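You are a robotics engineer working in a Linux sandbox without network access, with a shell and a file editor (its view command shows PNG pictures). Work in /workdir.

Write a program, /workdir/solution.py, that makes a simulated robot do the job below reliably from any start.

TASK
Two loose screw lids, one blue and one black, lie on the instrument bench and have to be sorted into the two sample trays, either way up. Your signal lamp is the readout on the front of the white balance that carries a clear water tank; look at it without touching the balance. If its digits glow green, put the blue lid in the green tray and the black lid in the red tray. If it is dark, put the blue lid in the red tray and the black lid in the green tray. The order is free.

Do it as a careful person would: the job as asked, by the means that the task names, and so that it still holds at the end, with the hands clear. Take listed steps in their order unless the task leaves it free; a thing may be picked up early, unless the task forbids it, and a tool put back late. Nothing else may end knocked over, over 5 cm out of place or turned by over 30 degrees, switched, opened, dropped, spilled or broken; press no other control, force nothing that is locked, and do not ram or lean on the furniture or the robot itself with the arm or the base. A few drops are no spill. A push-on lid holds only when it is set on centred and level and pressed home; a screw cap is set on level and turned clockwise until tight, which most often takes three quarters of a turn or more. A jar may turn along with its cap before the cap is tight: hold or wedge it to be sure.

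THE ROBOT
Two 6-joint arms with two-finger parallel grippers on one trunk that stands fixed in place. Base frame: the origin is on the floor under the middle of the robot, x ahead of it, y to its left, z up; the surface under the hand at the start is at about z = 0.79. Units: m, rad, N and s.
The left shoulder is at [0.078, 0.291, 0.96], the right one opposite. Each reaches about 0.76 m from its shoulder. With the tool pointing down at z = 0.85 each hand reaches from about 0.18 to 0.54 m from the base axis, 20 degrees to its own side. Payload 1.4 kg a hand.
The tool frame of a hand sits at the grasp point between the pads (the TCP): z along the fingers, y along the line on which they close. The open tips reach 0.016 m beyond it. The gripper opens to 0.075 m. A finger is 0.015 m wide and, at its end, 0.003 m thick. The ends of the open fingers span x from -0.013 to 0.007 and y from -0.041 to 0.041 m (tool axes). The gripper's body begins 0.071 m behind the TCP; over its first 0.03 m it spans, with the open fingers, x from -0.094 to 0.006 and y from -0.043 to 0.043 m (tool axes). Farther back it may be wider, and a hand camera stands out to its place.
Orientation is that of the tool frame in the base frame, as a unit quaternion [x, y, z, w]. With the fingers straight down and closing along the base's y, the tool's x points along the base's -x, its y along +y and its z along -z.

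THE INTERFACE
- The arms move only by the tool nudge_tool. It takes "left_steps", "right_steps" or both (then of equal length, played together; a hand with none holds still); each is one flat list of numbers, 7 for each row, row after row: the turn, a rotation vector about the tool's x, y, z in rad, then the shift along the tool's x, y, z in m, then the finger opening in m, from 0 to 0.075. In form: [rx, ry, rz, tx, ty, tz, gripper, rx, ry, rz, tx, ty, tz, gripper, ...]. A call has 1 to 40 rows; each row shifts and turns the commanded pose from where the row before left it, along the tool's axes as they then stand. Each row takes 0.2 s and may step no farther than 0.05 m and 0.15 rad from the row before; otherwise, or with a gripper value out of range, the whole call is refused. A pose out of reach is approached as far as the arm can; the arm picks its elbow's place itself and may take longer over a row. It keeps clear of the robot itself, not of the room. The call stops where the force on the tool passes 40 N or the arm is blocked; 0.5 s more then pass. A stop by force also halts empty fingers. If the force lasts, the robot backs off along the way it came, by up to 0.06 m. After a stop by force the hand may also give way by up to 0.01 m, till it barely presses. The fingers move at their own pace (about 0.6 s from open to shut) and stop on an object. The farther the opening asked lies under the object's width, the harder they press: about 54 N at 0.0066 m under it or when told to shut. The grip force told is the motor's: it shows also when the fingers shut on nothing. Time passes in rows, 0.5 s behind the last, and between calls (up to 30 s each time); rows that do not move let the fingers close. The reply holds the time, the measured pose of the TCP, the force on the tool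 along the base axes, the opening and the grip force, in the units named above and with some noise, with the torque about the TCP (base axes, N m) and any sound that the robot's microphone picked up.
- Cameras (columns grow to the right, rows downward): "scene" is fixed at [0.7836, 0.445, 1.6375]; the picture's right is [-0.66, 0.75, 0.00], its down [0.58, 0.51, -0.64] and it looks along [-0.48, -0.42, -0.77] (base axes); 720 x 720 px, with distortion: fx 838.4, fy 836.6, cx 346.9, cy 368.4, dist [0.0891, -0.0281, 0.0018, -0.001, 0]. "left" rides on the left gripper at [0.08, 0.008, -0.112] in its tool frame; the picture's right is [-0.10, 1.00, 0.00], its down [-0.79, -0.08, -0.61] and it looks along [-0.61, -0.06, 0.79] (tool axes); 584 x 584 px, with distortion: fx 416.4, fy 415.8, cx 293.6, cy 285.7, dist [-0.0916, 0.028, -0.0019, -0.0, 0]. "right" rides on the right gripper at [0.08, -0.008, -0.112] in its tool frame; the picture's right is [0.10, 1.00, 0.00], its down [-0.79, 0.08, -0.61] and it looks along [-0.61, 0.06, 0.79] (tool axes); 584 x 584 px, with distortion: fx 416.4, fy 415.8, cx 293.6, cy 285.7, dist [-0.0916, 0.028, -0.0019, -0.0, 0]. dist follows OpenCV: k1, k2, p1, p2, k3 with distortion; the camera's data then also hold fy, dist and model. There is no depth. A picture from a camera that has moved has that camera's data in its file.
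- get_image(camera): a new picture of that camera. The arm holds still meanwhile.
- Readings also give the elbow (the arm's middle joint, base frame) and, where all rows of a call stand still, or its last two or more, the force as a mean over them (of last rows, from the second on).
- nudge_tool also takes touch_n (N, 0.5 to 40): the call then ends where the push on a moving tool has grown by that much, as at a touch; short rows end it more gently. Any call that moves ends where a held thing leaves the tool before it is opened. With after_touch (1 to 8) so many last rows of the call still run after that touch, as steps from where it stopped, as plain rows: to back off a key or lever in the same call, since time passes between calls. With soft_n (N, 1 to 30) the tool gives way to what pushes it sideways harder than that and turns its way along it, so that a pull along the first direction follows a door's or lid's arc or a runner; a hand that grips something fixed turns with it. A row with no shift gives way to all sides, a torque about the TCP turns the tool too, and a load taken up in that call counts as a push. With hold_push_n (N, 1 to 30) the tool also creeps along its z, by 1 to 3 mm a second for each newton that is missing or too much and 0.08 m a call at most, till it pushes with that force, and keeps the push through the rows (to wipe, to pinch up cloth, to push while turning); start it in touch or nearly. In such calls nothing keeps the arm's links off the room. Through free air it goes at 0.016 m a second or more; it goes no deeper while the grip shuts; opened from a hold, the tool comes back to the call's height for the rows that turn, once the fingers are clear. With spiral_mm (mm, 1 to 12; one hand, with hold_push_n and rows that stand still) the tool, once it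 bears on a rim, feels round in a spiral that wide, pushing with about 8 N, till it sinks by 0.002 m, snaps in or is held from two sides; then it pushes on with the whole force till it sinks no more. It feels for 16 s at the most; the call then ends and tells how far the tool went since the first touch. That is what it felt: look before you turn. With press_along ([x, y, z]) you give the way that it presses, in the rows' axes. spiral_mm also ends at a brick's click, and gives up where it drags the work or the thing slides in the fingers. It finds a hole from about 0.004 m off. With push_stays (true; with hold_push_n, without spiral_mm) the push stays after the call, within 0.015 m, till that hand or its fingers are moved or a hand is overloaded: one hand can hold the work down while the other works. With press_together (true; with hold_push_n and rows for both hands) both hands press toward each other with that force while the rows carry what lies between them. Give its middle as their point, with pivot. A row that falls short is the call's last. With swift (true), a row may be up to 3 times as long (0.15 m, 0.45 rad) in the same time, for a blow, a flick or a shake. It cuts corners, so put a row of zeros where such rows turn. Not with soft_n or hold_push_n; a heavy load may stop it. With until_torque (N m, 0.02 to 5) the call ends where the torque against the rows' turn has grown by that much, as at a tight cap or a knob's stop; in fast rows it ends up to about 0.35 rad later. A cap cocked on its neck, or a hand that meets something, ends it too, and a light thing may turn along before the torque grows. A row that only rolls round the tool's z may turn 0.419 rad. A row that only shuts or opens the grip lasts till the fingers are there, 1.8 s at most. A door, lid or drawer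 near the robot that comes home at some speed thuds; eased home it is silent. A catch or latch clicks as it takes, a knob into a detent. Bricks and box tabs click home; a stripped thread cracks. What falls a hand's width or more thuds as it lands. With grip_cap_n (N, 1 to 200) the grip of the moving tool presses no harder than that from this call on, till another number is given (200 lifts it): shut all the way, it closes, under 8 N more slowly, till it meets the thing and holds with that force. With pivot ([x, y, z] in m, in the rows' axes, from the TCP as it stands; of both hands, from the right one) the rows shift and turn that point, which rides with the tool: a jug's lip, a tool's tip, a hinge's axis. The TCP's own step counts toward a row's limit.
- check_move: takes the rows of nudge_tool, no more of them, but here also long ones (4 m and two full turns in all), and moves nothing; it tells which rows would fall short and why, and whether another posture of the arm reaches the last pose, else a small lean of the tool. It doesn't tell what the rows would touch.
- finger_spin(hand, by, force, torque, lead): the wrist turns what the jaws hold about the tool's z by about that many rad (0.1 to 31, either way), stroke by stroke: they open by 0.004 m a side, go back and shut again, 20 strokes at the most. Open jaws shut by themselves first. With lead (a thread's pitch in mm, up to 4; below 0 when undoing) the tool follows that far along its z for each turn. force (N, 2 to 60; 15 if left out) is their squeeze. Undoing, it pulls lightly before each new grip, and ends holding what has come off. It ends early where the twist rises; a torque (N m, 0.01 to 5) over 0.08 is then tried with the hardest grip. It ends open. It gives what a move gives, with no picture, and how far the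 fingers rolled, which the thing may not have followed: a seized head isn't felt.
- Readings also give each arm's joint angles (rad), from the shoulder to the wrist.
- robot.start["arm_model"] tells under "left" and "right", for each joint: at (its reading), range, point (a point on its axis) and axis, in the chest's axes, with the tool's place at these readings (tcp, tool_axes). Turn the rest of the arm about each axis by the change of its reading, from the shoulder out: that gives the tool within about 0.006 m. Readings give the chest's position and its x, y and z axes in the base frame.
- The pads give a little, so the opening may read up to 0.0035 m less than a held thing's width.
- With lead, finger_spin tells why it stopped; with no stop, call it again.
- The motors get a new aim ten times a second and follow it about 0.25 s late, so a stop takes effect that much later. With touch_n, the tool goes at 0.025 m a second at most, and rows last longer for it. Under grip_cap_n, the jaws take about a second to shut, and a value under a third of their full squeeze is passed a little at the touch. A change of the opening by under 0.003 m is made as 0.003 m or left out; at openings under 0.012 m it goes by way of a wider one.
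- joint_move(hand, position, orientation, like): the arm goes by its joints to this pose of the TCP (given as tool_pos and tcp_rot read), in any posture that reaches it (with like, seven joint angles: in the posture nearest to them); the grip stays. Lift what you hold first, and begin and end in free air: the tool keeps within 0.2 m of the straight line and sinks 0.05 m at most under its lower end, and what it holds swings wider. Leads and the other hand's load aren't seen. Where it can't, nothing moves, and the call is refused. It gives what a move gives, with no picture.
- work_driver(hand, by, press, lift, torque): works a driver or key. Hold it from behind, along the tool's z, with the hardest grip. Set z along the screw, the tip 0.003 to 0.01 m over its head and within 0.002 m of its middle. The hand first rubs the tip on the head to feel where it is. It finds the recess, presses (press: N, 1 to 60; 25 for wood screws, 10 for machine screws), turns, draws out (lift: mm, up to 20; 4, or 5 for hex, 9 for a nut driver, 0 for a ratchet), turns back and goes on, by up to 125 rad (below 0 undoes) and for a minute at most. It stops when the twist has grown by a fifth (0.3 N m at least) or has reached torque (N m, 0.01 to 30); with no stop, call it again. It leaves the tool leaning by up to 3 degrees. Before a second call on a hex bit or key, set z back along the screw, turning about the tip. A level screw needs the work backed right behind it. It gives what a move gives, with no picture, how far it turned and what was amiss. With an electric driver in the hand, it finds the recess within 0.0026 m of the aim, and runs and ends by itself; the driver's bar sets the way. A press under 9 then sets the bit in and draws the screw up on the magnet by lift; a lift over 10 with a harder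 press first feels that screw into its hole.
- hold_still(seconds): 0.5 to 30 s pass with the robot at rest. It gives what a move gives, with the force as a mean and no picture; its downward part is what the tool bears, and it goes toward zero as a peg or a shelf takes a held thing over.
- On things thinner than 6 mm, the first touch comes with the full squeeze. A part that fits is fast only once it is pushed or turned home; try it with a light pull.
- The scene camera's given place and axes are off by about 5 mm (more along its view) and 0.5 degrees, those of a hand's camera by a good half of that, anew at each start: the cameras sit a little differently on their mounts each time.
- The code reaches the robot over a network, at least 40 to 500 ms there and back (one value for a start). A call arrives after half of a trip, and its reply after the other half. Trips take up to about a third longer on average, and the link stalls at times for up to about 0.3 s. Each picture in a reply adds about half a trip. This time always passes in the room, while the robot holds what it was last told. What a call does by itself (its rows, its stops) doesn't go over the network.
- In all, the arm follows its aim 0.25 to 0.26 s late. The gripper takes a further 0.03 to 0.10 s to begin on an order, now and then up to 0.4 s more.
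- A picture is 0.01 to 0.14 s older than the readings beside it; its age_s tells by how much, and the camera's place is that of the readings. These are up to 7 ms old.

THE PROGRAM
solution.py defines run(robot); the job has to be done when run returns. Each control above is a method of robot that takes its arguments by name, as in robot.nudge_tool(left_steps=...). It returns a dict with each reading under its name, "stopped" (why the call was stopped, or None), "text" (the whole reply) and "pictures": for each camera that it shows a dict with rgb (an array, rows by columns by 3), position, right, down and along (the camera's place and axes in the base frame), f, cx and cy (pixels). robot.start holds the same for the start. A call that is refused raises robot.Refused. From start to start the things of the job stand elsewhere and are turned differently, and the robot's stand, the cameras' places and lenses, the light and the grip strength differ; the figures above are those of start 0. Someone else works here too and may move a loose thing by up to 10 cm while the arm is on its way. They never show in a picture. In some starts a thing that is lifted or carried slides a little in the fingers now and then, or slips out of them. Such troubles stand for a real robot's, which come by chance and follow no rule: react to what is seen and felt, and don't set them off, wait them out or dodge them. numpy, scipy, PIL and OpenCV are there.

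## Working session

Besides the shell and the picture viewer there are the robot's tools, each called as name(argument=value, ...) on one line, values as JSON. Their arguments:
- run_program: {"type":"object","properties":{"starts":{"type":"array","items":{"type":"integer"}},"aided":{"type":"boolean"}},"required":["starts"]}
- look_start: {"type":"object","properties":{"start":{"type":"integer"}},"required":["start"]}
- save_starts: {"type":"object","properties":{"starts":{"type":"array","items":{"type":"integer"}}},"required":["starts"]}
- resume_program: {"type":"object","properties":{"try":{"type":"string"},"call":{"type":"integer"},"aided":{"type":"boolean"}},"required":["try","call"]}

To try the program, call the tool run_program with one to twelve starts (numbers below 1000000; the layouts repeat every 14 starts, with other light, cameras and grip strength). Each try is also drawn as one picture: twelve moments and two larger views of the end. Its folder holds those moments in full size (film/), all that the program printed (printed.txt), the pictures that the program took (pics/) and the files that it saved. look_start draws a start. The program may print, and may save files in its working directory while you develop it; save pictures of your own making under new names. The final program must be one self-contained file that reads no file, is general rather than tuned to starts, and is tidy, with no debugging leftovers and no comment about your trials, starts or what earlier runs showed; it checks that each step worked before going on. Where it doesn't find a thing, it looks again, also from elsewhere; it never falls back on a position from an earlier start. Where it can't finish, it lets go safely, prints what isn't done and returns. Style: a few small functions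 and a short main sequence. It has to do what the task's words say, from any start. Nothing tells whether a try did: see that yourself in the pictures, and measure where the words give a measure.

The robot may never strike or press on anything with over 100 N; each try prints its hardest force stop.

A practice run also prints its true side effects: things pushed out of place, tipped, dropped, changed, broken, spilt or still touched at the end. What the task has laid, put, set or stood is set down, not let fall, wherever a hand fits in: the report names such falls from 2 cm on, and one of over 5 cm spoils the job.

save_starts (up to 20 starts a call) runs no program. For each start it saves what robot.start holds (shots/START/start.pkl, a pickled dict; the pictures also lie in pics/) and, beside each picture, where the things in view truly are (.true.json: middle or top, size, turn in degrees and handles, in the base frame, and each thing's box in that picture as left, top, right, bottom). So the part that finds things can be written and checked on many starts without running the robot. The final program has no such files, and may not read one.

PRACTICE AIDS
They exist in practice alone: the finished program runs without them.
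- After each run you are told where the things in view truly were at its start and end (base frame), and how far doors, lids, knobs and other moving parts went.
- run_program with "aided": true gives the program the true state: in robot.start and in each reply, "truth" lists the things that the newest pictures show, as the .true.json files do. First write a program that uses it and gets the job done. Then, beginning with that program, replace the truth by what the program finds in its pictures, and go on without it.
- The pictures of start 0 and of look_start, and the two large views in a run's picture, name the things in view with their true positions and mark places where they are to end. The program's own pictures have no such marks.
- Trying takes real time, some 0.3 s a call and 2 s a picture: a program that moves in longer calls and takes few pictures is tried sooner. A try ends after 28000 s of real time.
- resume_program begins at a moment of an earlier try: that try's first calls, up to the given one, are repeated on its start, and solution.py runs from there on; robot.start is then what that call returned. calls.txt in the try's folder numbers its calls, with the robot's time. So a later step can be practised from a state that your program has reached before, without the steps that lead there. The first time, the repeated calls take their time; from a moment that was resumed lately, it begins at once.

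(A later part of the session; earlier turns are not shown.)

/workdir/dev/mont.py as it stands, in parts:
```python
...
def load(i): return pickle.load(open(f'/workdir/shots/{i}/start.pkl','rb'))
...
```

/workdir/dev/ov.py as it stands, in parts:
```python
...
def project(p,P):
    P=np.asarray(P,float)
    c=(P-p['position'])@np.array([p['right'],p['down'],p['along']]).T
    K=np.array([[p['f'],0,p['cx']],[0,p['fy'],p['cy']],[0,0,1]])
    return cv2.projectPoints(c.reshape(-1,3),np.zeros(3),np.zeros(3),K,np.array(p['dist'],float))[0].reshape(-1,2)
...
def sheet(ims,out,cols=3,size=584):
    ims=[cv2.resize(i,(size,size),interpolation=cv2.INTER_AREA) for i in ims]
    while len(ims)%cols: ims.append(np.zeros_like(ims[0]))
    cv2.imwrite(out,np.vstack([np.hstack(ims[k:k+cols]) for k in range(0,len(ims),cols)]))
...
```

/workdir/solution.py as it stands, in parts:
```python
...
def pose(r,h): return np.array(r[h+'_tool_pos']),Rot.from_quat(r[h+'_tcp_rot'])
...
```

View /workdir/dev/m1.png

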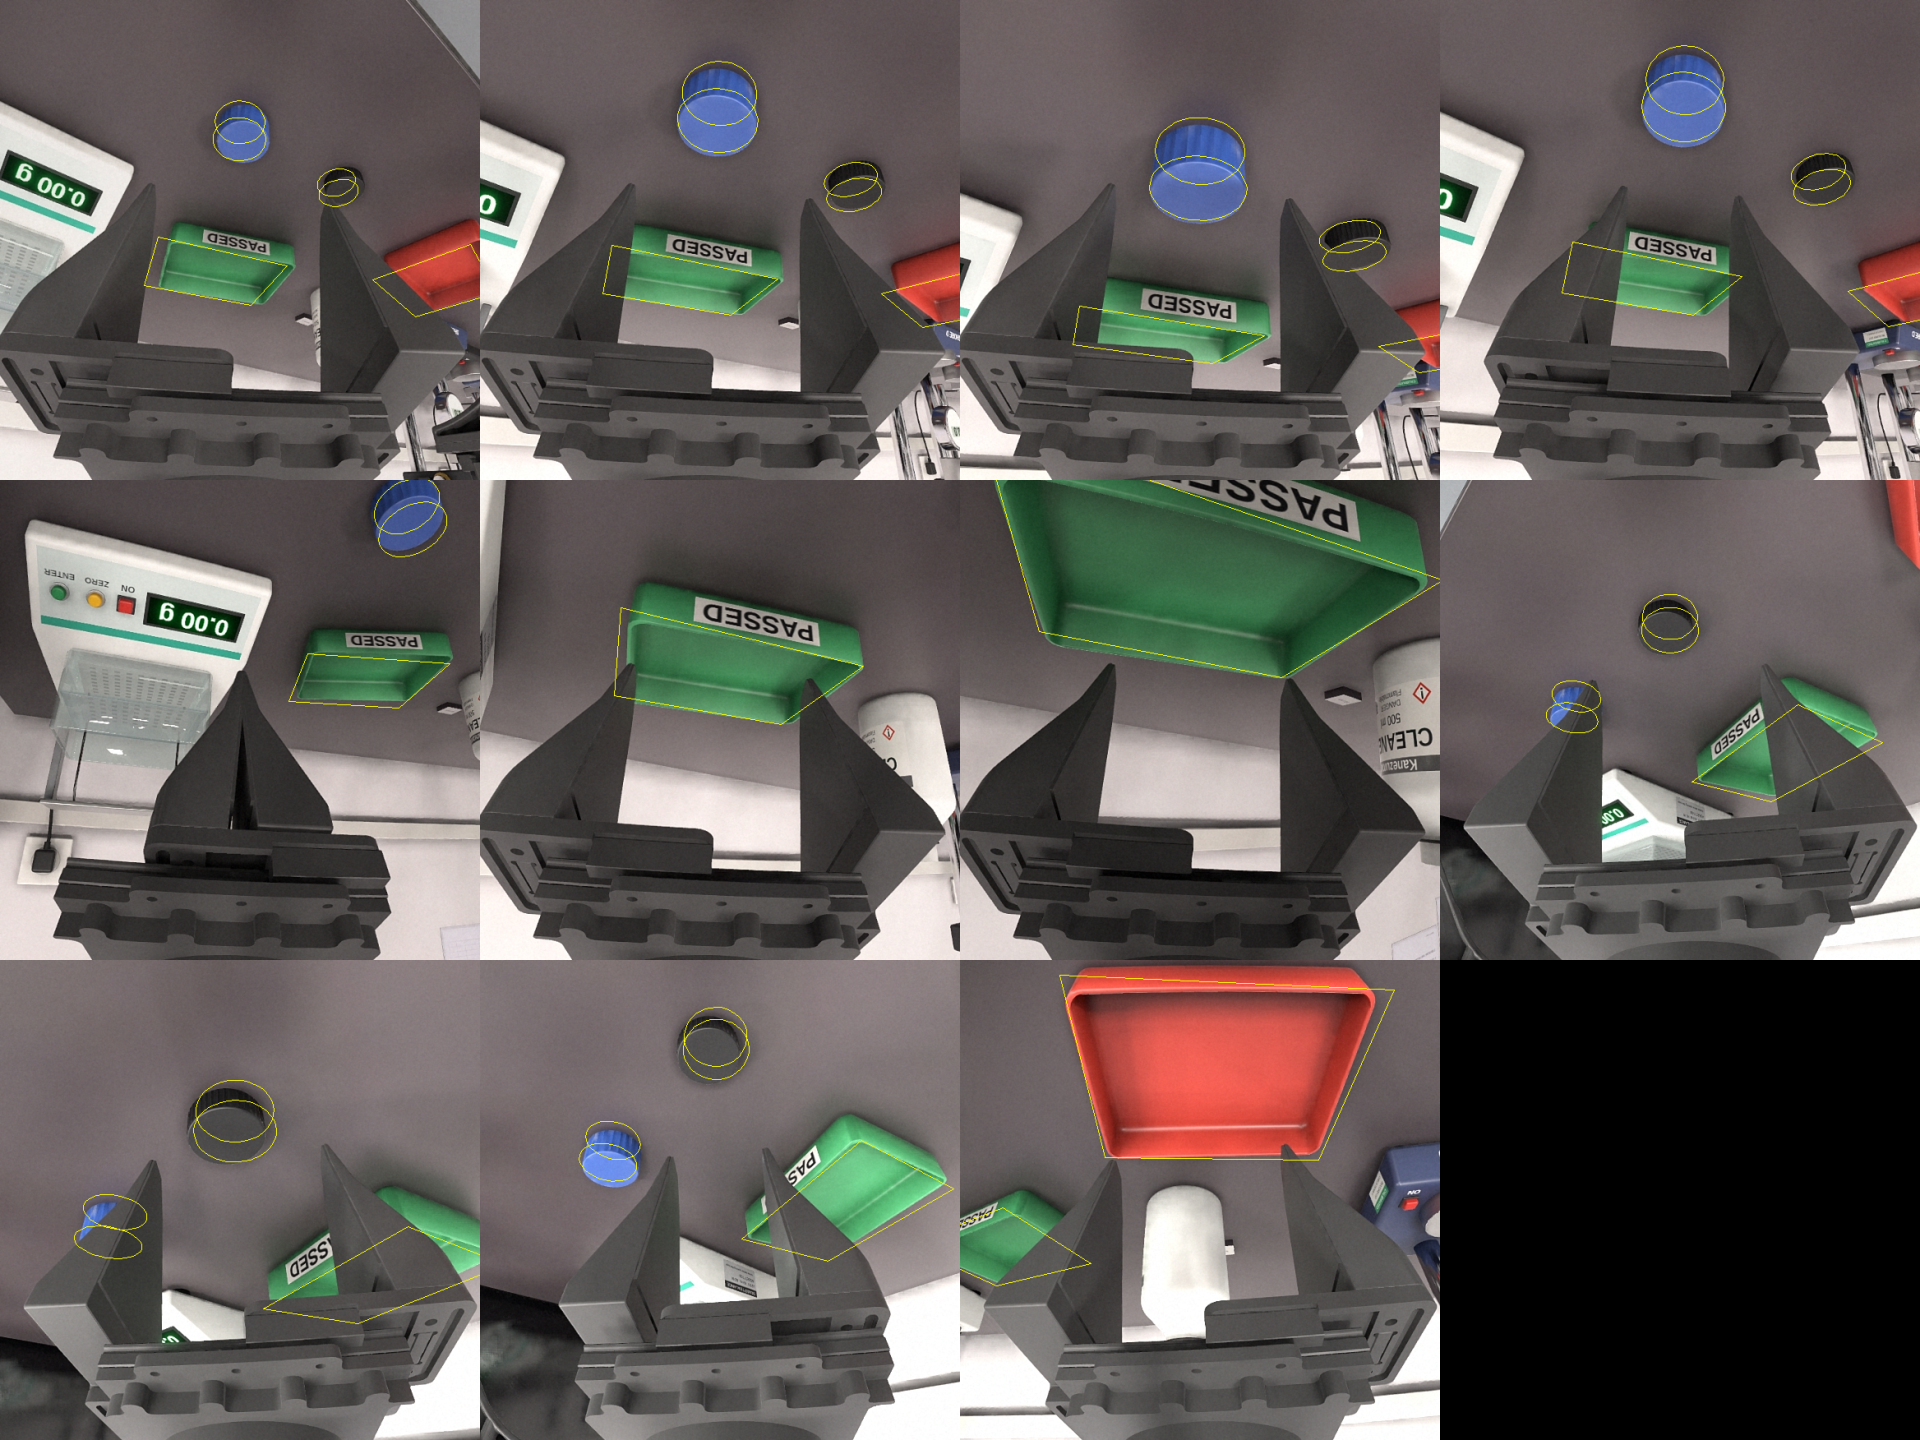

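View /workdir/dev/m2.png

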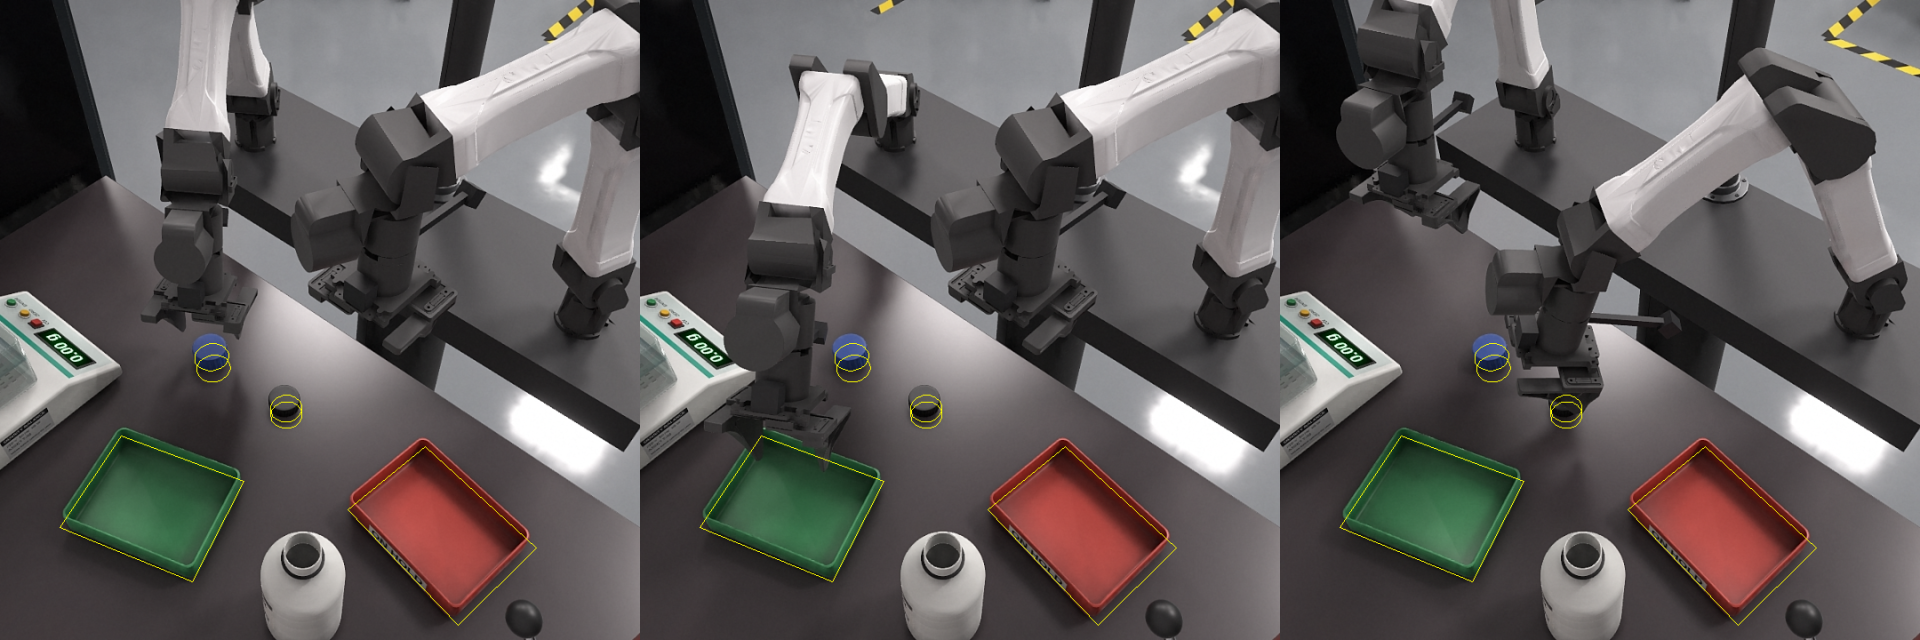

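View /workdir/dev/m3.png

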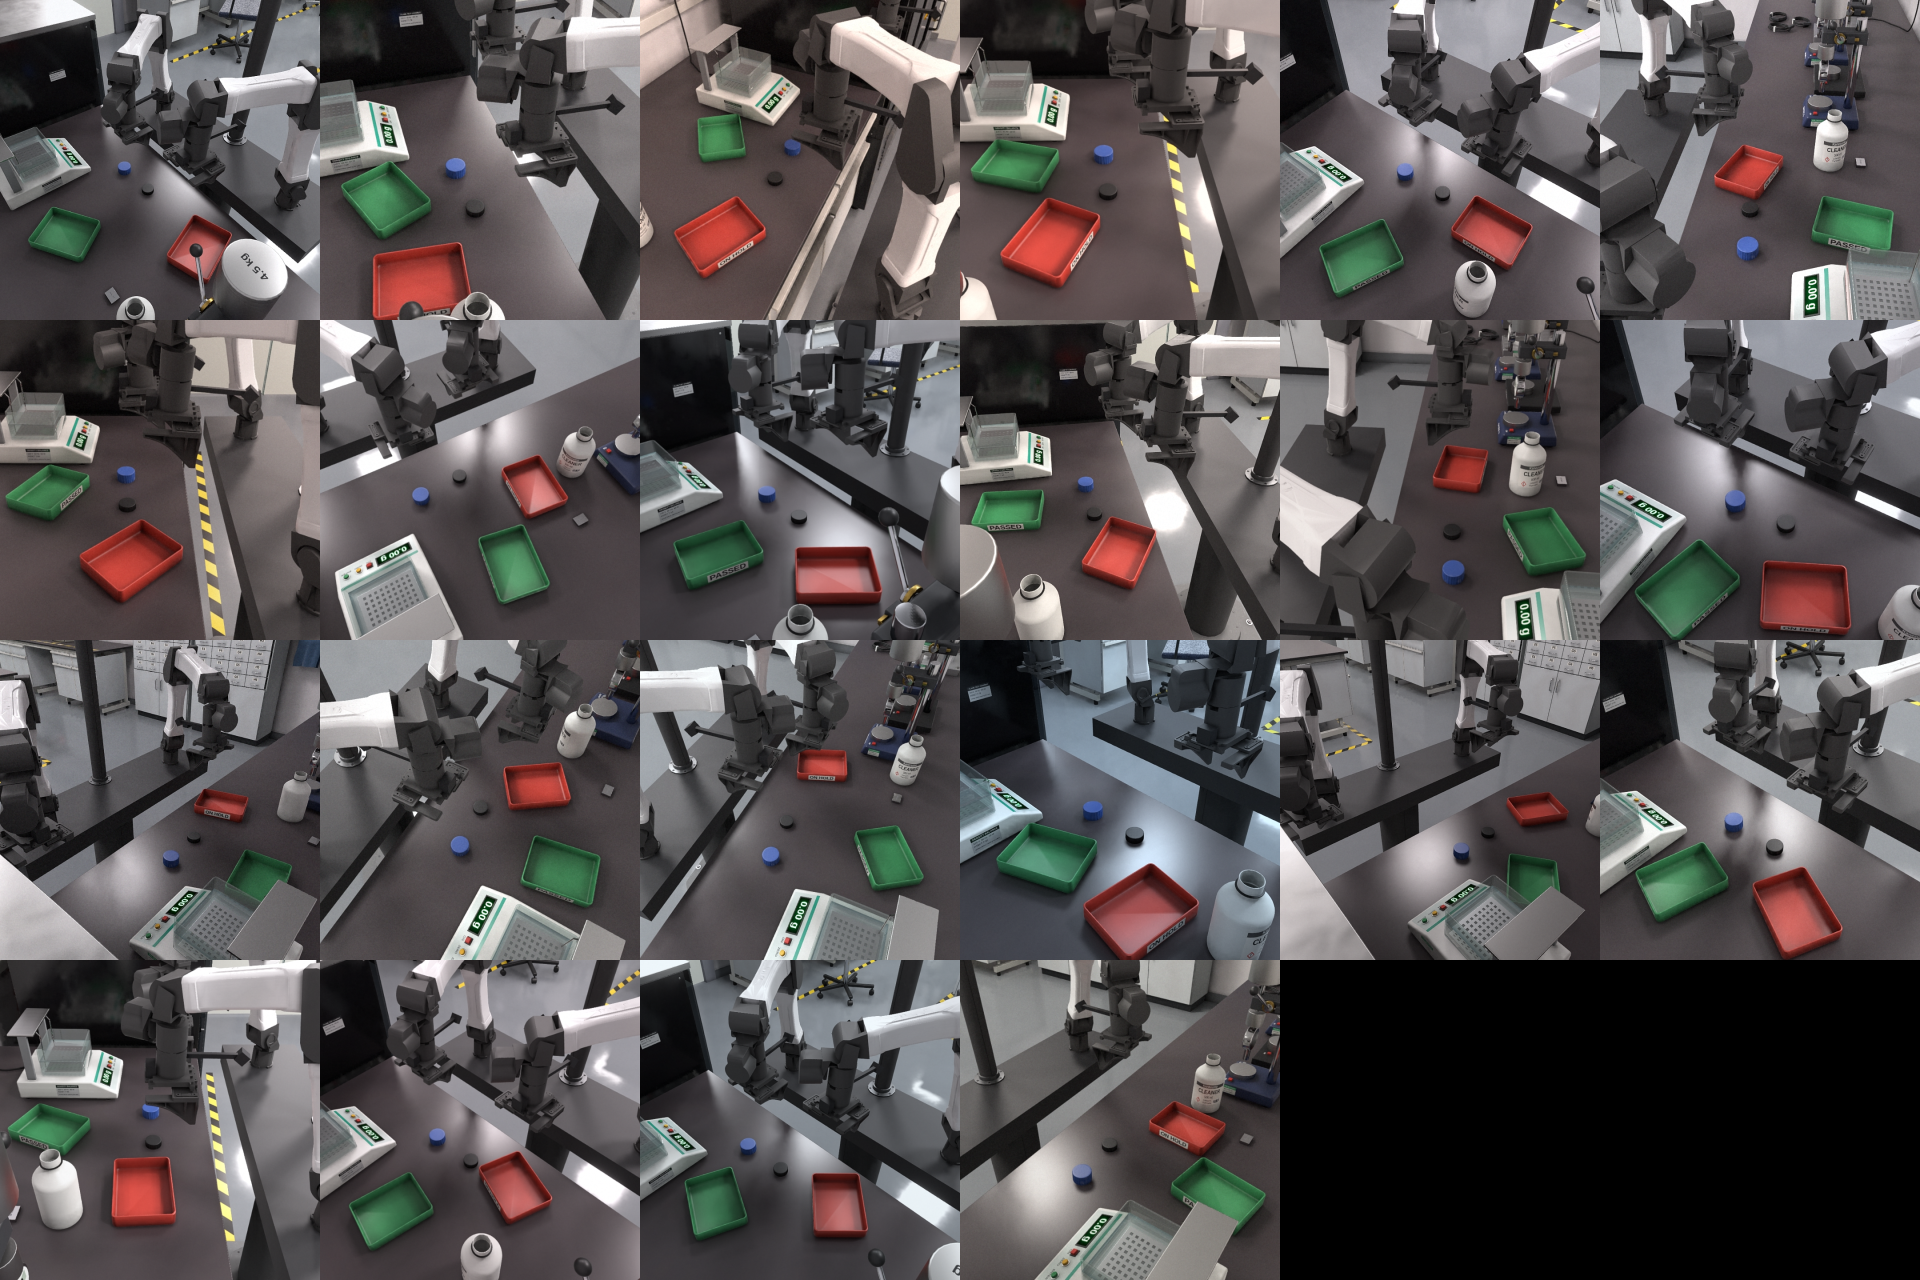

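```bash
cd /workdir; cat > dev/data.py <<'E'
import pickle,json,numpy as np,os
def starts(ids):
    for i in ids:
        s=pickle.load(open(f'/workdir/shots/{i}/start.pkl','rb'))
        T={}; 
        for j in (i%14,i%14+14,i%14+28,i):
            if not os.path.exists(f'/workdir/shots/{j}'): continue
            for c in ['scene','left','right']:
                for t in json.load(open(f'/workdir/shots/{j}/pics/000_{c}.true.json'))['things']: T.setdefault(t['name'],t)
        boxes={c:{t['name']:t.get('box') for t in json.load(open(f'/workdir/shots/{i}/pics/000_{c}.true.json'))['things']} for c in ['scene','left','right']}
        yield i,s,T,boxes
E
cat > dev/crops.py <<'E'
import sys; sys.path.insert(0,'/workdir/dev')
from data import *; from ov import *
ims=[];rs=[]
for i,s,T,B in starts(range(40)):
    for c in ['scene','left']:
        b=B[c].get('lid')
        if b is None: continue
        im=s['pictures'][c]['rgb']; cx,cy=(b[0]+b[2])//2,(b[1]+b[3])//2; w=int((b[2]-b[0])*0.9)
        cr=cv2.getRectSubPix(im,(2*w,2*w),(cx,cy))
        ims.append(np.clip(cr[:,:,::-1]*1.7,0,255).astype(np.uint8))
    for c in ['scene','right']:
        p=s['pictures'][c]; bal=T['density balance']['centre']
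        uv=project(p,[[bal[0]-0.109,bal[1]+0.035,0.84]])[0]
        d=np.linalg.norm(p['position']-[bal[0]-0.109,bal[1]+0.035,0.84]); w=int(0.07*p['f']/d)
        if 0<uv[0]<p['rgb'].shape[1] and 0<uv[1]<p['rgb'].shape[0] and c=='scene': rs.append(cv2.getRectSubPix(p['rgb'],(2*w,2*w),tuple(map(float,uv)))[:,:,::-1])
sheet(ims,'dev/m1.png',16,72); sheet(rs[:24],'dev/m2.png',8,144)
a=cv2.imread('dev/m1.png');b=cv2.imread('dev/m2.png');cv2.imwrite('dev/m1.png',np.vstack([a,b]))
# hand camera error from the true boxes
for c in ['scene','left','right']:
    E=[]
    for i,s,T,B in starts(range(40)):
        for n in ('cap','lid'):
            b=B[c].get(n)
            if b is None: continue
            t=T[n]; r=t['size'][0]/2
            P=np.array([[t['centre'][0]+r*a,t['centre'][1]+r*bb,z] for a in(-1,1) for bb in (-1,1) for z in t['foot_top_z']])
            p=s['pictures'][c]; uv=project(p,P); m=(uv.min(0)+uv.max(0))/2
            d=(np.array(t['centre'])-p['position'])@p['along']
            E.append((m-[(b[0]+b[2])/2,(b[1]+b[3])/2])*d/p['f']*1000)
    E=np.array(E); print(c,len(E),E.mean(0).round(1),E.std(0).round(1),abs(E).max(0).round(1))
E
python3 dev/crops.py
```

```text
Traceback (most recent call last):
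  File "/workdir/dev/crops.py", line 12, in <module>
    p=s['pictures'][c]; bal=T['density balance']['centre']
                            ~^^^^^^^^^^^^^^^^^^^
KeyError: 'density balance'
```

View /workdir/dev/m1.png

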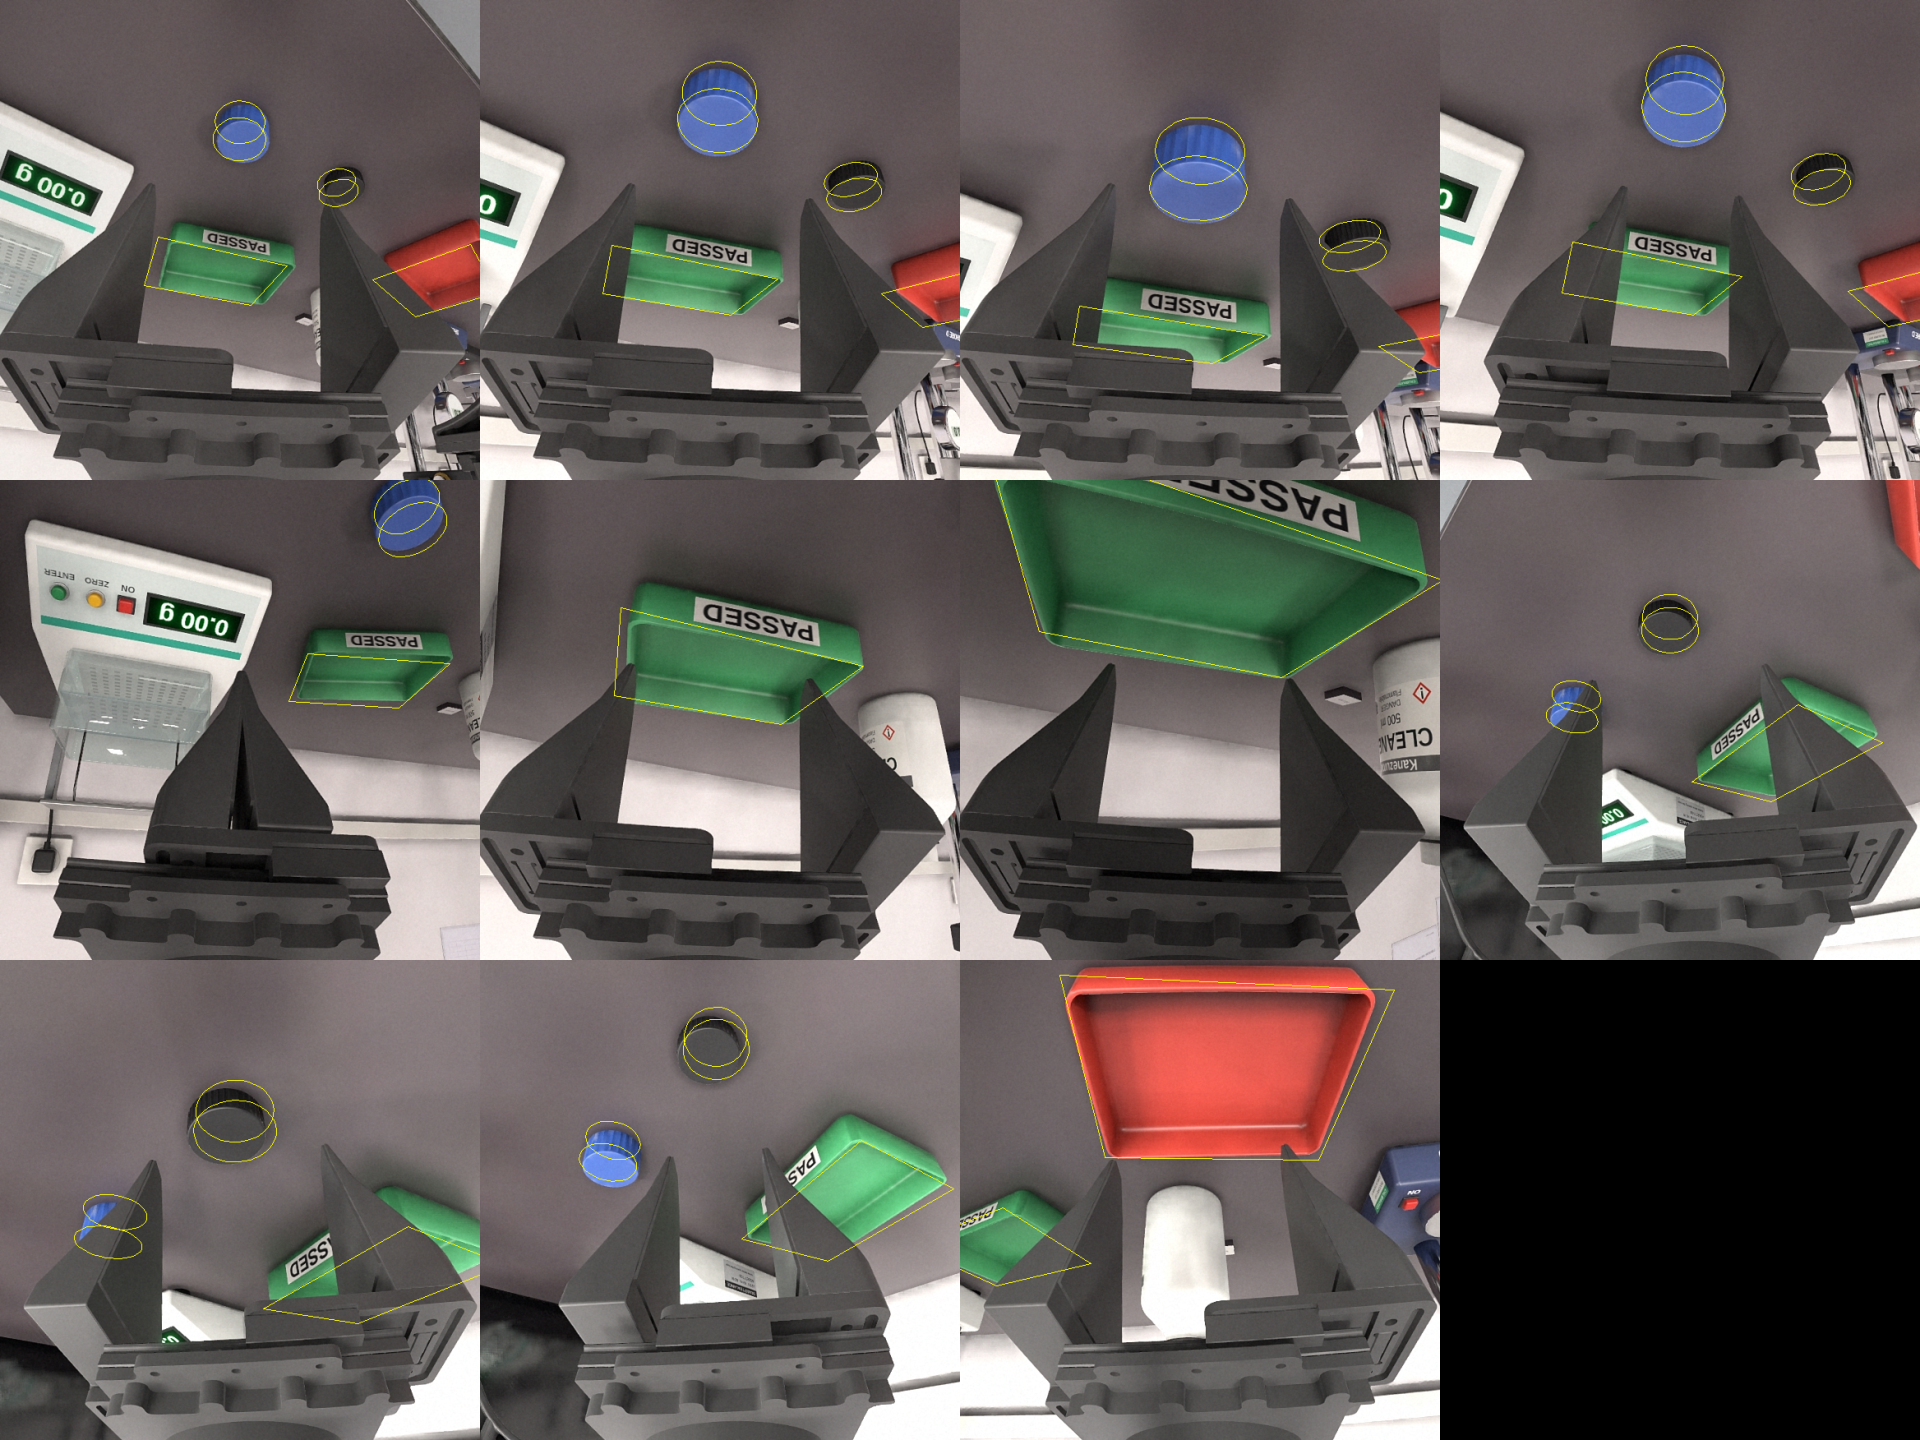

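```bash
cd /workdir; sed -i "s/^        boxes=/        T.setdefault('density balance',{'centre':[T['cap']['centre'][0]+0.245,T['cap']['centre'][1]-0.17,0.893]})\n        boxes=/" dev/data.py; python3 dev/crops.py && cp dev/m1.png dev/c1.png
```

```text
scene 80 [0.9 1.4] [5.3 5.6] [13.4 15.4]
left 78 [-7.5  2.9] [13.1  8.3] [44.2 25.2]
right 63 [ 0.8 -5.3] [15.4  9.6] [43.8 29.5]
```

View /workdir/dev/c1.png

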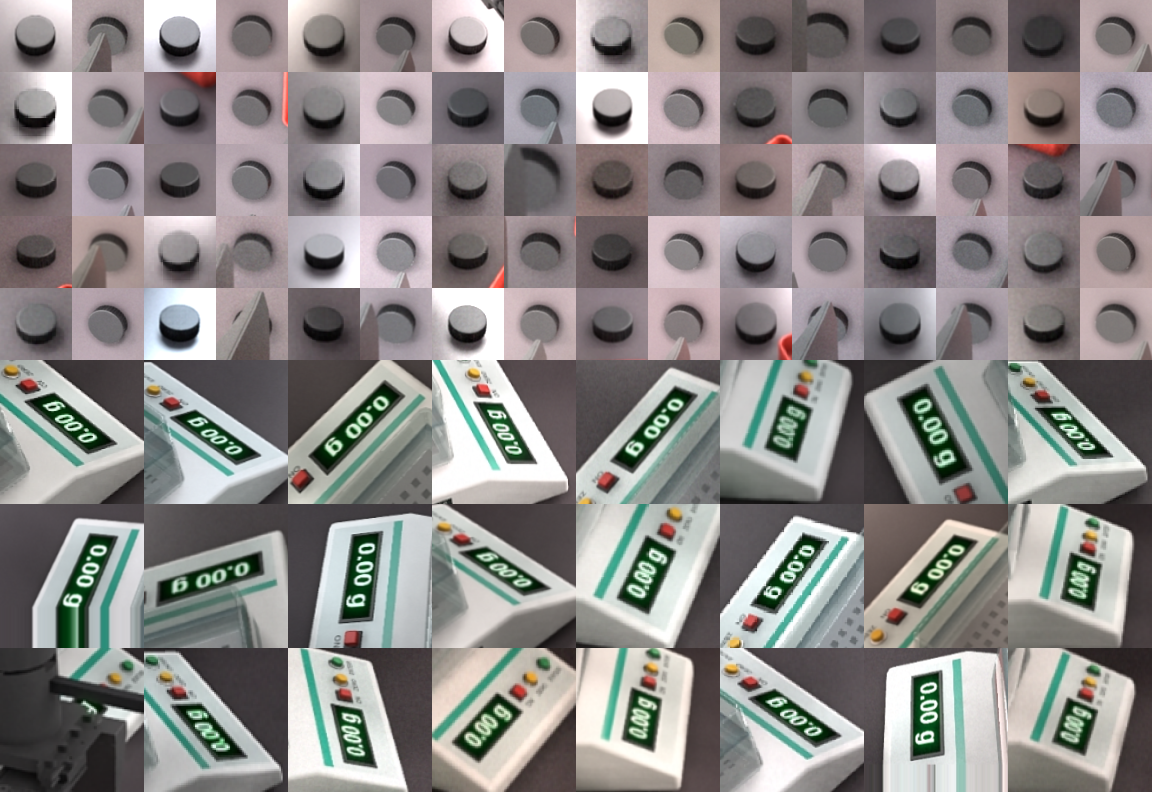

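```bash
cd /workdir; cat > dev/pnp.py <<'E'
import sys; sys.path.insert(0,'/workdir/dev')
from data import *; from ov import *
from scipy.optimize import least_squares
from scipy.spatial.transform import Rotation as Rot
def pts(t):
    y=np.radians(t['yaw']);c,s=np.cos(y),np.sin(y); sx,sy=t['size'][0]/2,t['size'][1]/2
    if t['name'] in('cap','lid'):
        a=np.linspace(0,6.283,48); q=np.c_[np.cos(a),np.sin(a)]*sx
    else:
        a=np.linspace(0,6.283,48)+.01; n=np.c_[np.cos(a),np.sin(a)]; q=np.sign(n)*[sx-.012,sy-.012]+.012*n
    q=q@np.array([[c,s],[-s,c]])+t['centre'][:2]
    return np.vstack([np.c_[q,np.full(len(q),z)] for z in t['foot_top_z']])
def moved(p,tcp,v):
    R=Rot.from_rotvec(v[3:]); q=dict(p)
    q['position']=tcp+R.apply(p['position']-tcp)+v[:3]
    for k in('right','down','along'): q[k]=R.apply(p[k])
    return q
def solve(p,tcp,things):
    things=[t for t in things if t['name'] in('cap','lid','sample tray') and 'box' in t and min(t['box'])>-20 and max(t['box'])<604]
    if len(things)<3: return None
    def res(v):
        q=moved(p,tcp,v); out=[]
        for t in things:
            uv=project(q,pts(t)); out+=list(np.r_[uv.min(0),uv.max(0)]-t['box'])
        return np.array(out)
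    r=least_squares(res,np.zeros(6),x_scale=[.01]*3+[.03]*3,loss='soft_l1')
    return r.x,np.sqrt(np.mean(res(r.x)**2))
if __name__=='__main__':
  for c in('left','right'):
    X=[]
    for i,s,T,B in starts(range(40)):
        o=solve(s['pictures'][c],np.array(s[c+'_tool_pos']),json.load(open(f'shots/{i}/pics/000_{c}.true.json'))['things'])
        if o: X.append(np.r_[o[0][:3]*1000,np.degrees(o[0][3:]),o[1]])
    X=np.array(X); np.set_printoptions(suppress=True,precision=1,linewidth=150); print(c,len(X),'\n mean',X.mean(0),'\n std',X.std(0),'\n max',abs(X).max(0))
E
python3 dev/pnp.py
```

```text
left 39 
 mean [-6.6  1.8 -2.8 -1.  -2.3 -0.5 17.1] 
 std [12.1 10.  13.6  2.5  3.6  2.5  8.9] 
 max [57.9 32.7 59.3 12.  17.5  8.9 32.3]
right 27 
 mean [-0.8 -5.3 -2.  -0.4  0.   1.  10.2] 
 std [4.7 5.8 4.1 1.7 2.1 1.6 5.6] 
 max [10.3 16.7  9.   3.3  5.1  4.4 23.2]
```

```bash
cd /workdir; python3 - <<'E'
import re
s=open('dev/pnp.py').read()
s=s.replace("    q=q@np.array","    q=np.array([[1,1],[1,-1],[-1,1],[-1,-1]])*[sx,sy]\n    q=q@np.array")
open('dev/pnp2.py','w').write(s)
E
python3 dev/pnp2.py; python3 - <<'E'
import json
for t in json.load(open('/workdir/shots/2/pics/000_left.true.json'))['things']: print(t['name'],t.get('box'))
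E
```

```text
left 39 
 mean [-10.6   2.4  11.5  -0.6  -1.1  -0.4  17.9] 
 std [13.8 15.6 18.2  2.4  4.3  2.8  8.4] 
 max [69.1 55.5 54.2  8.7 17.7  8.1 33. ]
right 27 
 mean [-5.7  1.8 16.7 -2.5  1.3  0.2 11.8] 
 std [5.9 8.9 6.1 2.1 2.2 1.9 5.4] 
 max [18.9 20.1 30.6  5.5  6.4  4.3 24.4]
cap [0, 227, 67, 286]
tray pass None
lid [142, 205, 197, 256]
tray hold None
sample tray [307, 23, 539, 300]
density balance power button None
density balance zero button None
cleaner bottle [495, 316, 605, 513]
density balance enter button None
sample tray [193, 353, 275, 449]
fifth instrument bench drawer [8, -24, 469, 41]
water tank [-15, 428, 70, 549]
density balance [-17, 335, 93, 591]
sixth instrument bench drawer [-13, 30, 9, 46]
hard rubber durometer lever None
gauge block [405, 401, 418, 419]
```

```bash
cd /workdir; cat > dev/per.py <<'E'
from collections import namedtuple
import cv2, numpy as np
BENCH_Z=0.79
Shape = namedtuple('Shape','half corner height')
SHAPES={'blue lid':Shape((0.0235,0.0235),0.0235,0.026),'black lid':Shape((0.021,0.021),0.021,0.016),
 'green tray':Shape((0.085,0.065),0.012,0.035),'red tray':Shape((0.085,0.065),0.012,0.035),'bottle':Shape((0.042,0.042),0.042,0.11)}
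class View:
    def __init__(s,pic):
        s.K=np.array([[pic['f'],0,pic['cx']],[0,pic.get('fy',pic['f']),pic['cy']],[0,0,1]])
        s.rgb=cv2.undistort(np.asarray(pic['rgb'],np.uint8),s.K,np.array(pic.get('dist',np.zeros(5)),float))
        s.eye=np.array(pic['position']); s.axes=np.array([pic['right'],pic['down'],pic['along']])
        r,g,b=np.log(cv2.GaussianBlur(s.rgb.astype(np.float32),(0,0),0.8)+8).transpose(2,0,1)
        ramp=lambda v,lo,hi: np.clip((v-lo)/(hi-lo),0,1)
        value=np.maximum(r,np.maximum(g,b))
        s.like={'blue lid':ramp(b-np.maximum(r,g),0.2,0.5),'green tray':ramp(g-np.maximum(r,b),0.1,0.3),'red tray':ramp(r-np.maximum(g,b),0.35,0.65),
          'black lid':-(value+1.5*abs(r-g+0.15))/0.3,'bottle':ramp(np.minimum(r,np.minimum(g,b)),4.5,5.0)}
    def project(s,P):
        c=(P-s.eye)@(s.K@s.axes).T
        return c[...,:2]/np.maximum(c[...,2:],1e-3)
    def sample(s,img,P):
        uv=s.project(P).astype(np.float32)
        return cv2.remap(img,np.clip(uv,-9,9999),None,cv2.INTER_LINEAR,borderValue=np.nan)
def outline(shape):
    (a,b),c=shape.half,shape.corner
    t=(np.arange(32)+.5)*np.pi/16; n=np.c_[np.cos(t),np.sin(t)]
    if c==a: return c*n,n
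    box=np.c_[n/np.abs(n/[a,b]).max(1,keepdims=True)]
    core=np.clip(box,[c-a,c-b],[a-c,b-c]); n=box-core; n/=np.linalg.norm(n,axis=1,keepdims=True)
    return core+c*n,n
def score(v,name,poses,gap):
    sh=SHAPES[name]; p,n=outline(sh)
    turn=np.exp(1j*poses[:,3:]); p=(p@[1,1j])*turn+poses[:,:1]+1j*poses[:,1:2]; n=(n@[1,1j])*turn
    far=((v.eye[0]+1j*v.eye[1]-p)*n.conj()).real<0
    z=poses[:,2:3]+sh.height*far
    i,o=(v.sample(v.like[name],np.dstack([q.real,q.imag,z])) for q in (p-gap*n,p+gap*n))
    return np.nan_to_num(np.clip(i-o,-1,1)).mean(1)
def grid(*axes): return np.stack(np.meshgrid(*axes),-1).reshape(-1,len(axes))
def scores(v,name,poses,gap): return np.concatenate([score(v,name,poses[k:k+8000],gap) for k in range(0,len(poses),8000)])
def search(v,name,lo=(0.15,-0.45),hi=(0.8,0.45)):
    tray='tray' in name; step=0.012 if tray else 0.004
    P=grid(np.arange(lo[0],hi[0],step),np.arange(lo[1],hi[1],step),[BENCH_Z],np.arange(0,np.pi,np.pi/18) if tray else [0])
    return P,scores(v,name,P,step*0.8)
def refine(v,name,pose,dz=0):
    tray='tray' in name
    for step in ((0.006,0.004,0.003,0.002) if tray else (0.003,0.002,0.001,0.0007)):
        k=np.arange(-3,4)*step/1.5
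        d=grid(k,k,k if dz else [0],k*10 if tray else [0])
        ray=(pose[:3]-v.eye); ray=ray/ray[2]
        P=pose+d; P[:,:2]+=d[:,2:3]*ray[:2]
        s=scores(v,name,P,step*1.5); top=s>=s.max()-0.01; pose=P[top].mean(0)
    return pose,s.max()
E
cat > dev/ev.py <<'E'
import sys,time; sys.path.insert(0,'/workdir/dev')
from data import *; from per import *
TN={'blue lid':'cap','black lid':'lid','green tray':'tray pass','red tray':'tray hold','bottle':'cleaner bottle'}
cam=sys.argv[1]; np.set_printoptions(suppress=True,precision=2,linewidth=200)
out={n:[] for n in TN}; models=set()
for i,s,T,B in starts(range(40)):
    v=View(s['pictures'][cam]); models.add(s['pictures'][cam].get('model'))
    for n,tn in TN.items():
        if tn not in T: continue
        t=np.array(T[tn].get('centre',T[tn].get('top')))
        P,S=search(v,n); near=np.linalg.norm(P[:,:2]-t[:2],axis=1)<(0.03 if cam=='scene' else 0.06)
        a=P[near][S[near].argmax()]; b=P[~near][S[~near].argmax()]
        a,sa=refine(v,n,a); b,sb=refine(v,n,b)
        if np.linalg.norm(b[:2]-t[:2])<0.03: sb=0
        dy=(np.degrees(a[3])-T[tn]['yaw']+90)%180-90 if 'tray' in n else 0
        out[n].append([i,S[near].max(),S[~near].max(),sa,sb,*(a[:2]-t[:2])*1000,dy,*b[:2]])
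print(models)
for n,o in out.items():
    o=np.array(o); print(n,'true coarse pct',np.percentile(o[:,1],[0,10,50]),'fine',np.percentile(o[:,3],[0,10,50]),'false coarse',np.percentile(o[:,2],[50,90,100]),'fine',np.percentile(o[:,4],[50,90,100]),'err std',o[:,5:8].std(0),'max',abs(o[:,5:8]).max(0))
    for r in o[o[:,3]<o[:,4]+0.1][:int(sys.argv[2])]: print('    ',r)
E
time python3 dev/ev.py scene 12
```

```text
{'radial'}
blue lid true coarse pct [0.44 0.58 0.72] fine [0.23 0.28 0.43] false coarse [0.16 0.19 0.21] fine [0.06 0.09 0.11] err std [6.58 7.   0.  ] max [12.47 16.9   0.  ]
black lid true coarse pct [0.71 0.73 0.94] fine [0.52 0.61 0.71] false coarse [0.74 0.88 0.96] fine [0.44 0.58 0.72] err std [6.73 6.57 0.  ] max [13.04 14.6   0.  ]
     [ 8.    0.87  0.8   0.75  0.72  1.77 -6.1   0.    0.34  0.28]
     [18.    0.73  0.96  0.62  0.65 11.34  1.48  0.    0.38  0.23]
     [20.    0.97  0.92  0.71  0.61  8.54  6.19  0.    0.28 -0.41]
     [29.    0.71  0.81  0.61  0.51 -4.97  3.17  0.    0.18 -0.31]
green tray true coarse pct [0.53 0.7  0.9 ] fine [0.52 0.64 0.8 ] false coarse [0.53 0.57 0.6 ] fine [0.   0.52 0.56] err std [6.28 6.92 0.62] max [12.   16.35  1.38]
     [30.    0.54  0.58  0.52  0.49 -4.   15.33  1.21  0.64  0.  ]
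red tray true coarse pct [0.71 0.76 0.89] fine [0.56 0.73 0.82] false coarse [0.5  0.56 0.61] fine [0.   0.52 0.53] err std [6.73 6.85 0.48] max [15.47 19.    1.39]
bottle true coarse pct [0.   0.   0.44] fine [0.   0.   0.28] false coarse [0.3  0.37 0.43] fine [0.16 0.2  0.23] err std [ 8.19 13.33  0.  ] max [18.   39.87  0.  ]
     [ 2.    0.38  0.34  0.27  0.19 -9.74  1.2   0.    0.56 -0.24]
     [  3.     0.     0.33   0.     0.23  14.13 -14.92   0.     0.32  -0.16]
     [ 5.    0.47  0.28  0.23  0.17 -1.53 -6.11  0.    0.32 -0.14]
     [ 7.    0.35  0.4   0.19  0.2   9.49  5.2   0.    0.54 -0.25]
     [10.    0.37  0.3   0.27  0.17 -3.37 -1.5   0.    0.58 -0.34]
     [11.    0.38  0.32  0.23  0.19  2.34  2.6   0.    0.58 -0.27]
     [ 12.     0.     0.27   0.     0.14  -7.   -28.     0.     0.53  -0.29]
     [15.    0.48  0.29  0.25  0.17 -1.01  7.2   0.    0.52 -0.31]
     [20.    0.24  0.37  0.18  0.2  10.81  2.74  0.    0.61 -0.23]
     [ 21.     0.18   0.35   0.16   0.19   7.35 -13.44   0.     0.55  -0.25]
     [ 24.     0.     0.27   0.     0.12 -10.   -27.     0.     0.64  -0.38]
     [29.    0.23  0.28  0.17  0.13 -5.9   7.1   0.    0.52 -0.28]
real	0m46.358s
user	0m40.828s
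sys	0m7.888s
```

```bash
cd /workdir; cat > dev/ro.py <<'E'
import sys,time; sys.path.insert(0,'/workdir/dev')
from data import *; from per import *; from ov import sheet
np.set_printoptions(suppress=True,precision=3,linewidth=200)
def back(v,uv,z):
    ray=np.c_[uv,np.ones(len(uv))]@np.linalg.inv(v.K@v.axes).T
    return v.eye+ray*((z-v.eye[2])/ray[:,2:])
log=pickle.load(open('runs/003_start0/log.pkl','rb'))
ims=[]
for i,s,T,B in starts([2,14,23,25]):
    v=View(s['pictures']['scene']); b=T['density balance']['centre']
    c=np.array(T['cap']['centre']); 
    # rectify on the panel plane
    X,Y=np.meshgrid(np.linspace(-0.17,-0.05,240),np.linspace(-0.12,0.12,480),indexing='ij')
    P=np.dstack([b[0]+X,b[1]+Y,0.838+(X+0.109)*0.49])
    uv=v.project(P).astype(np.float32); ims.append(cv2.remap(v.rgb,uv,None,1)[:,:,::-1])
    if i in(2,25):
        for row in (90,100,110,120,150,160,170,180): print(i,row,ims[-1][row,330][::-1],end='; ')
        print()
top=np.vstack([np.hstack(ims[:2]),np.hstack(ims[2:])])
im=log[2][1]['pictures']['right']['rgb'][110:300,190:380,::-1]; im2=log[8][1]['pictures']['left']['rgb'][100:290,190:380,::-1]
cv2.imwrite('dev/c2.png',np.hstack([top,np.vstack([cv2.resize(im,(240,240)),cv2.resize(im2,(240,240))])]))
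# close-range fits with free height
for k,n in ((0,'blue lid'),(1,'blue lid'),(2,'blue lid'),(3,'blue lid'),(7,'black lid'),(8,'black lid'),(9,'black lid'),(5,'green tray'),(6,'green tray'),(10,'red tray')):
    h,a,_=log[k]; v=View(a['pictures'][h]); P,S=search(v,n); p=P[S.argmax()]
    print(k,n,round(S.max(),2),refine(v,n,p),refine(v,n,p,1))
# base plate corners from a scene picture
v=View(next(starts([0]))[1]['pictures']['scene']); v2=View(next(starts([14]))[1]['pictures']['scene'])
for z in (0.85,0.87,0.893): print(z,back(v,np.array([[177,153],[719,480]]),z))
E
python3 dev/ro.py
```

```text
2 90 [15 52 18]; 2 100 [ 70 107  72]; 2 110 [ 3 57  8]; 2 120 [181 204 178]; 2 150 [186 193 182]; 2 160 [ 95 149 129]; 2 170 [149 171 156]; 2 180 [172 173 163]; 
25 90 [208 215 213]; 25 100 [207 214 211]; 25 110 [81 95 82]; 25 120 [ 2 48  9]; 25 150 [25 76 37]; 25 160 [62 78 62]; 25 170 [197 205 200]; 25 180 [175 188 183]; 
0 blue lid 0.85 (array([ 0.4  , -0.066,  0.79 ,  0.   ]), np.float32(0.5977497)) (array([ 0.403, -0.064,  0.784,  0.   ]), np.float32(0.68457234))
1 blue lid 0.86 (array([ 0.403, -0.068,  0.79 ,  0.   ]), np.float32(0.6476319)) (array([ 0.406, -0.067,  0.786,  0.   ]), np.float32(0.77970135))
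2 blue lid 0.82 (array([ 0.403, -0.068,  0.79 ,  0.   ]), np.float32(0.5455494)) (array([ 0.406, -0.066,  0.786,  0.   ]), np.float32(0.7581111))
3 blue lid 0.86 (array([ 0.404, -0.068,  0.79 ,  0.   ]), np.float32(0.71771747)) (array([ 0.406, -0.066,  0.787,  0.   ]), np.float32(0.78996074))
7 black lid 1.0 (array([0.389, 0.056, 0.79 , 0.   ]), np.float32(0.7326821)) (array([0.39 , 0.055, 0.789, 0.   ]), np.float32(0.7796854))
8 black lid 1.0 (array([0.389, 0.055, 0.79 , 0.   ]), np.float32(0.6599292)) (array([0.391, 0.052, 0.786, 0.   ]), np.float32(0.91347533))
9 black lid 0.97 (array([0.39 , 0.054, 0.79 , 0.   ]), np.float32(0.72232527)) (array([0.39 , 0.056, 0.794, 0.   ]), np.float32(0.68434))
5 green tray 0.86 (array([0.601, 0.049, 0.79 , 1.974]), np.float32(0.6691263)) (array([0.605, 0.056, 0.786, 1.993]), np.float32(0.80402935))
6 green tray 0.71 (array([0.608, 0.047, 0.79 , 1.975]), np.float32(0.7106678)) (array([0.607, 0.046, 0.79 , 1.977]), np.float32(0.70603126))
10 red tray 0.66 (array([0.399, 0.307, 0.79 , 1.473]), np.float32(0.4946736)) (array([0.408, 0.309, 0.782, 1.471]), np.float32(0.6872979))
0.85 [[ 0.14  -0.472  0.85 ]
 [ 0.143  0.426  0.85 ]]
0.87 [[ 0.156 -0.448  0.87 ]
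 [ 0.159  0.427  0.87 ]]
0.893 [[ 0.175 -0.422  0.893]
 [ 0.178  0.427  0.893]]
```

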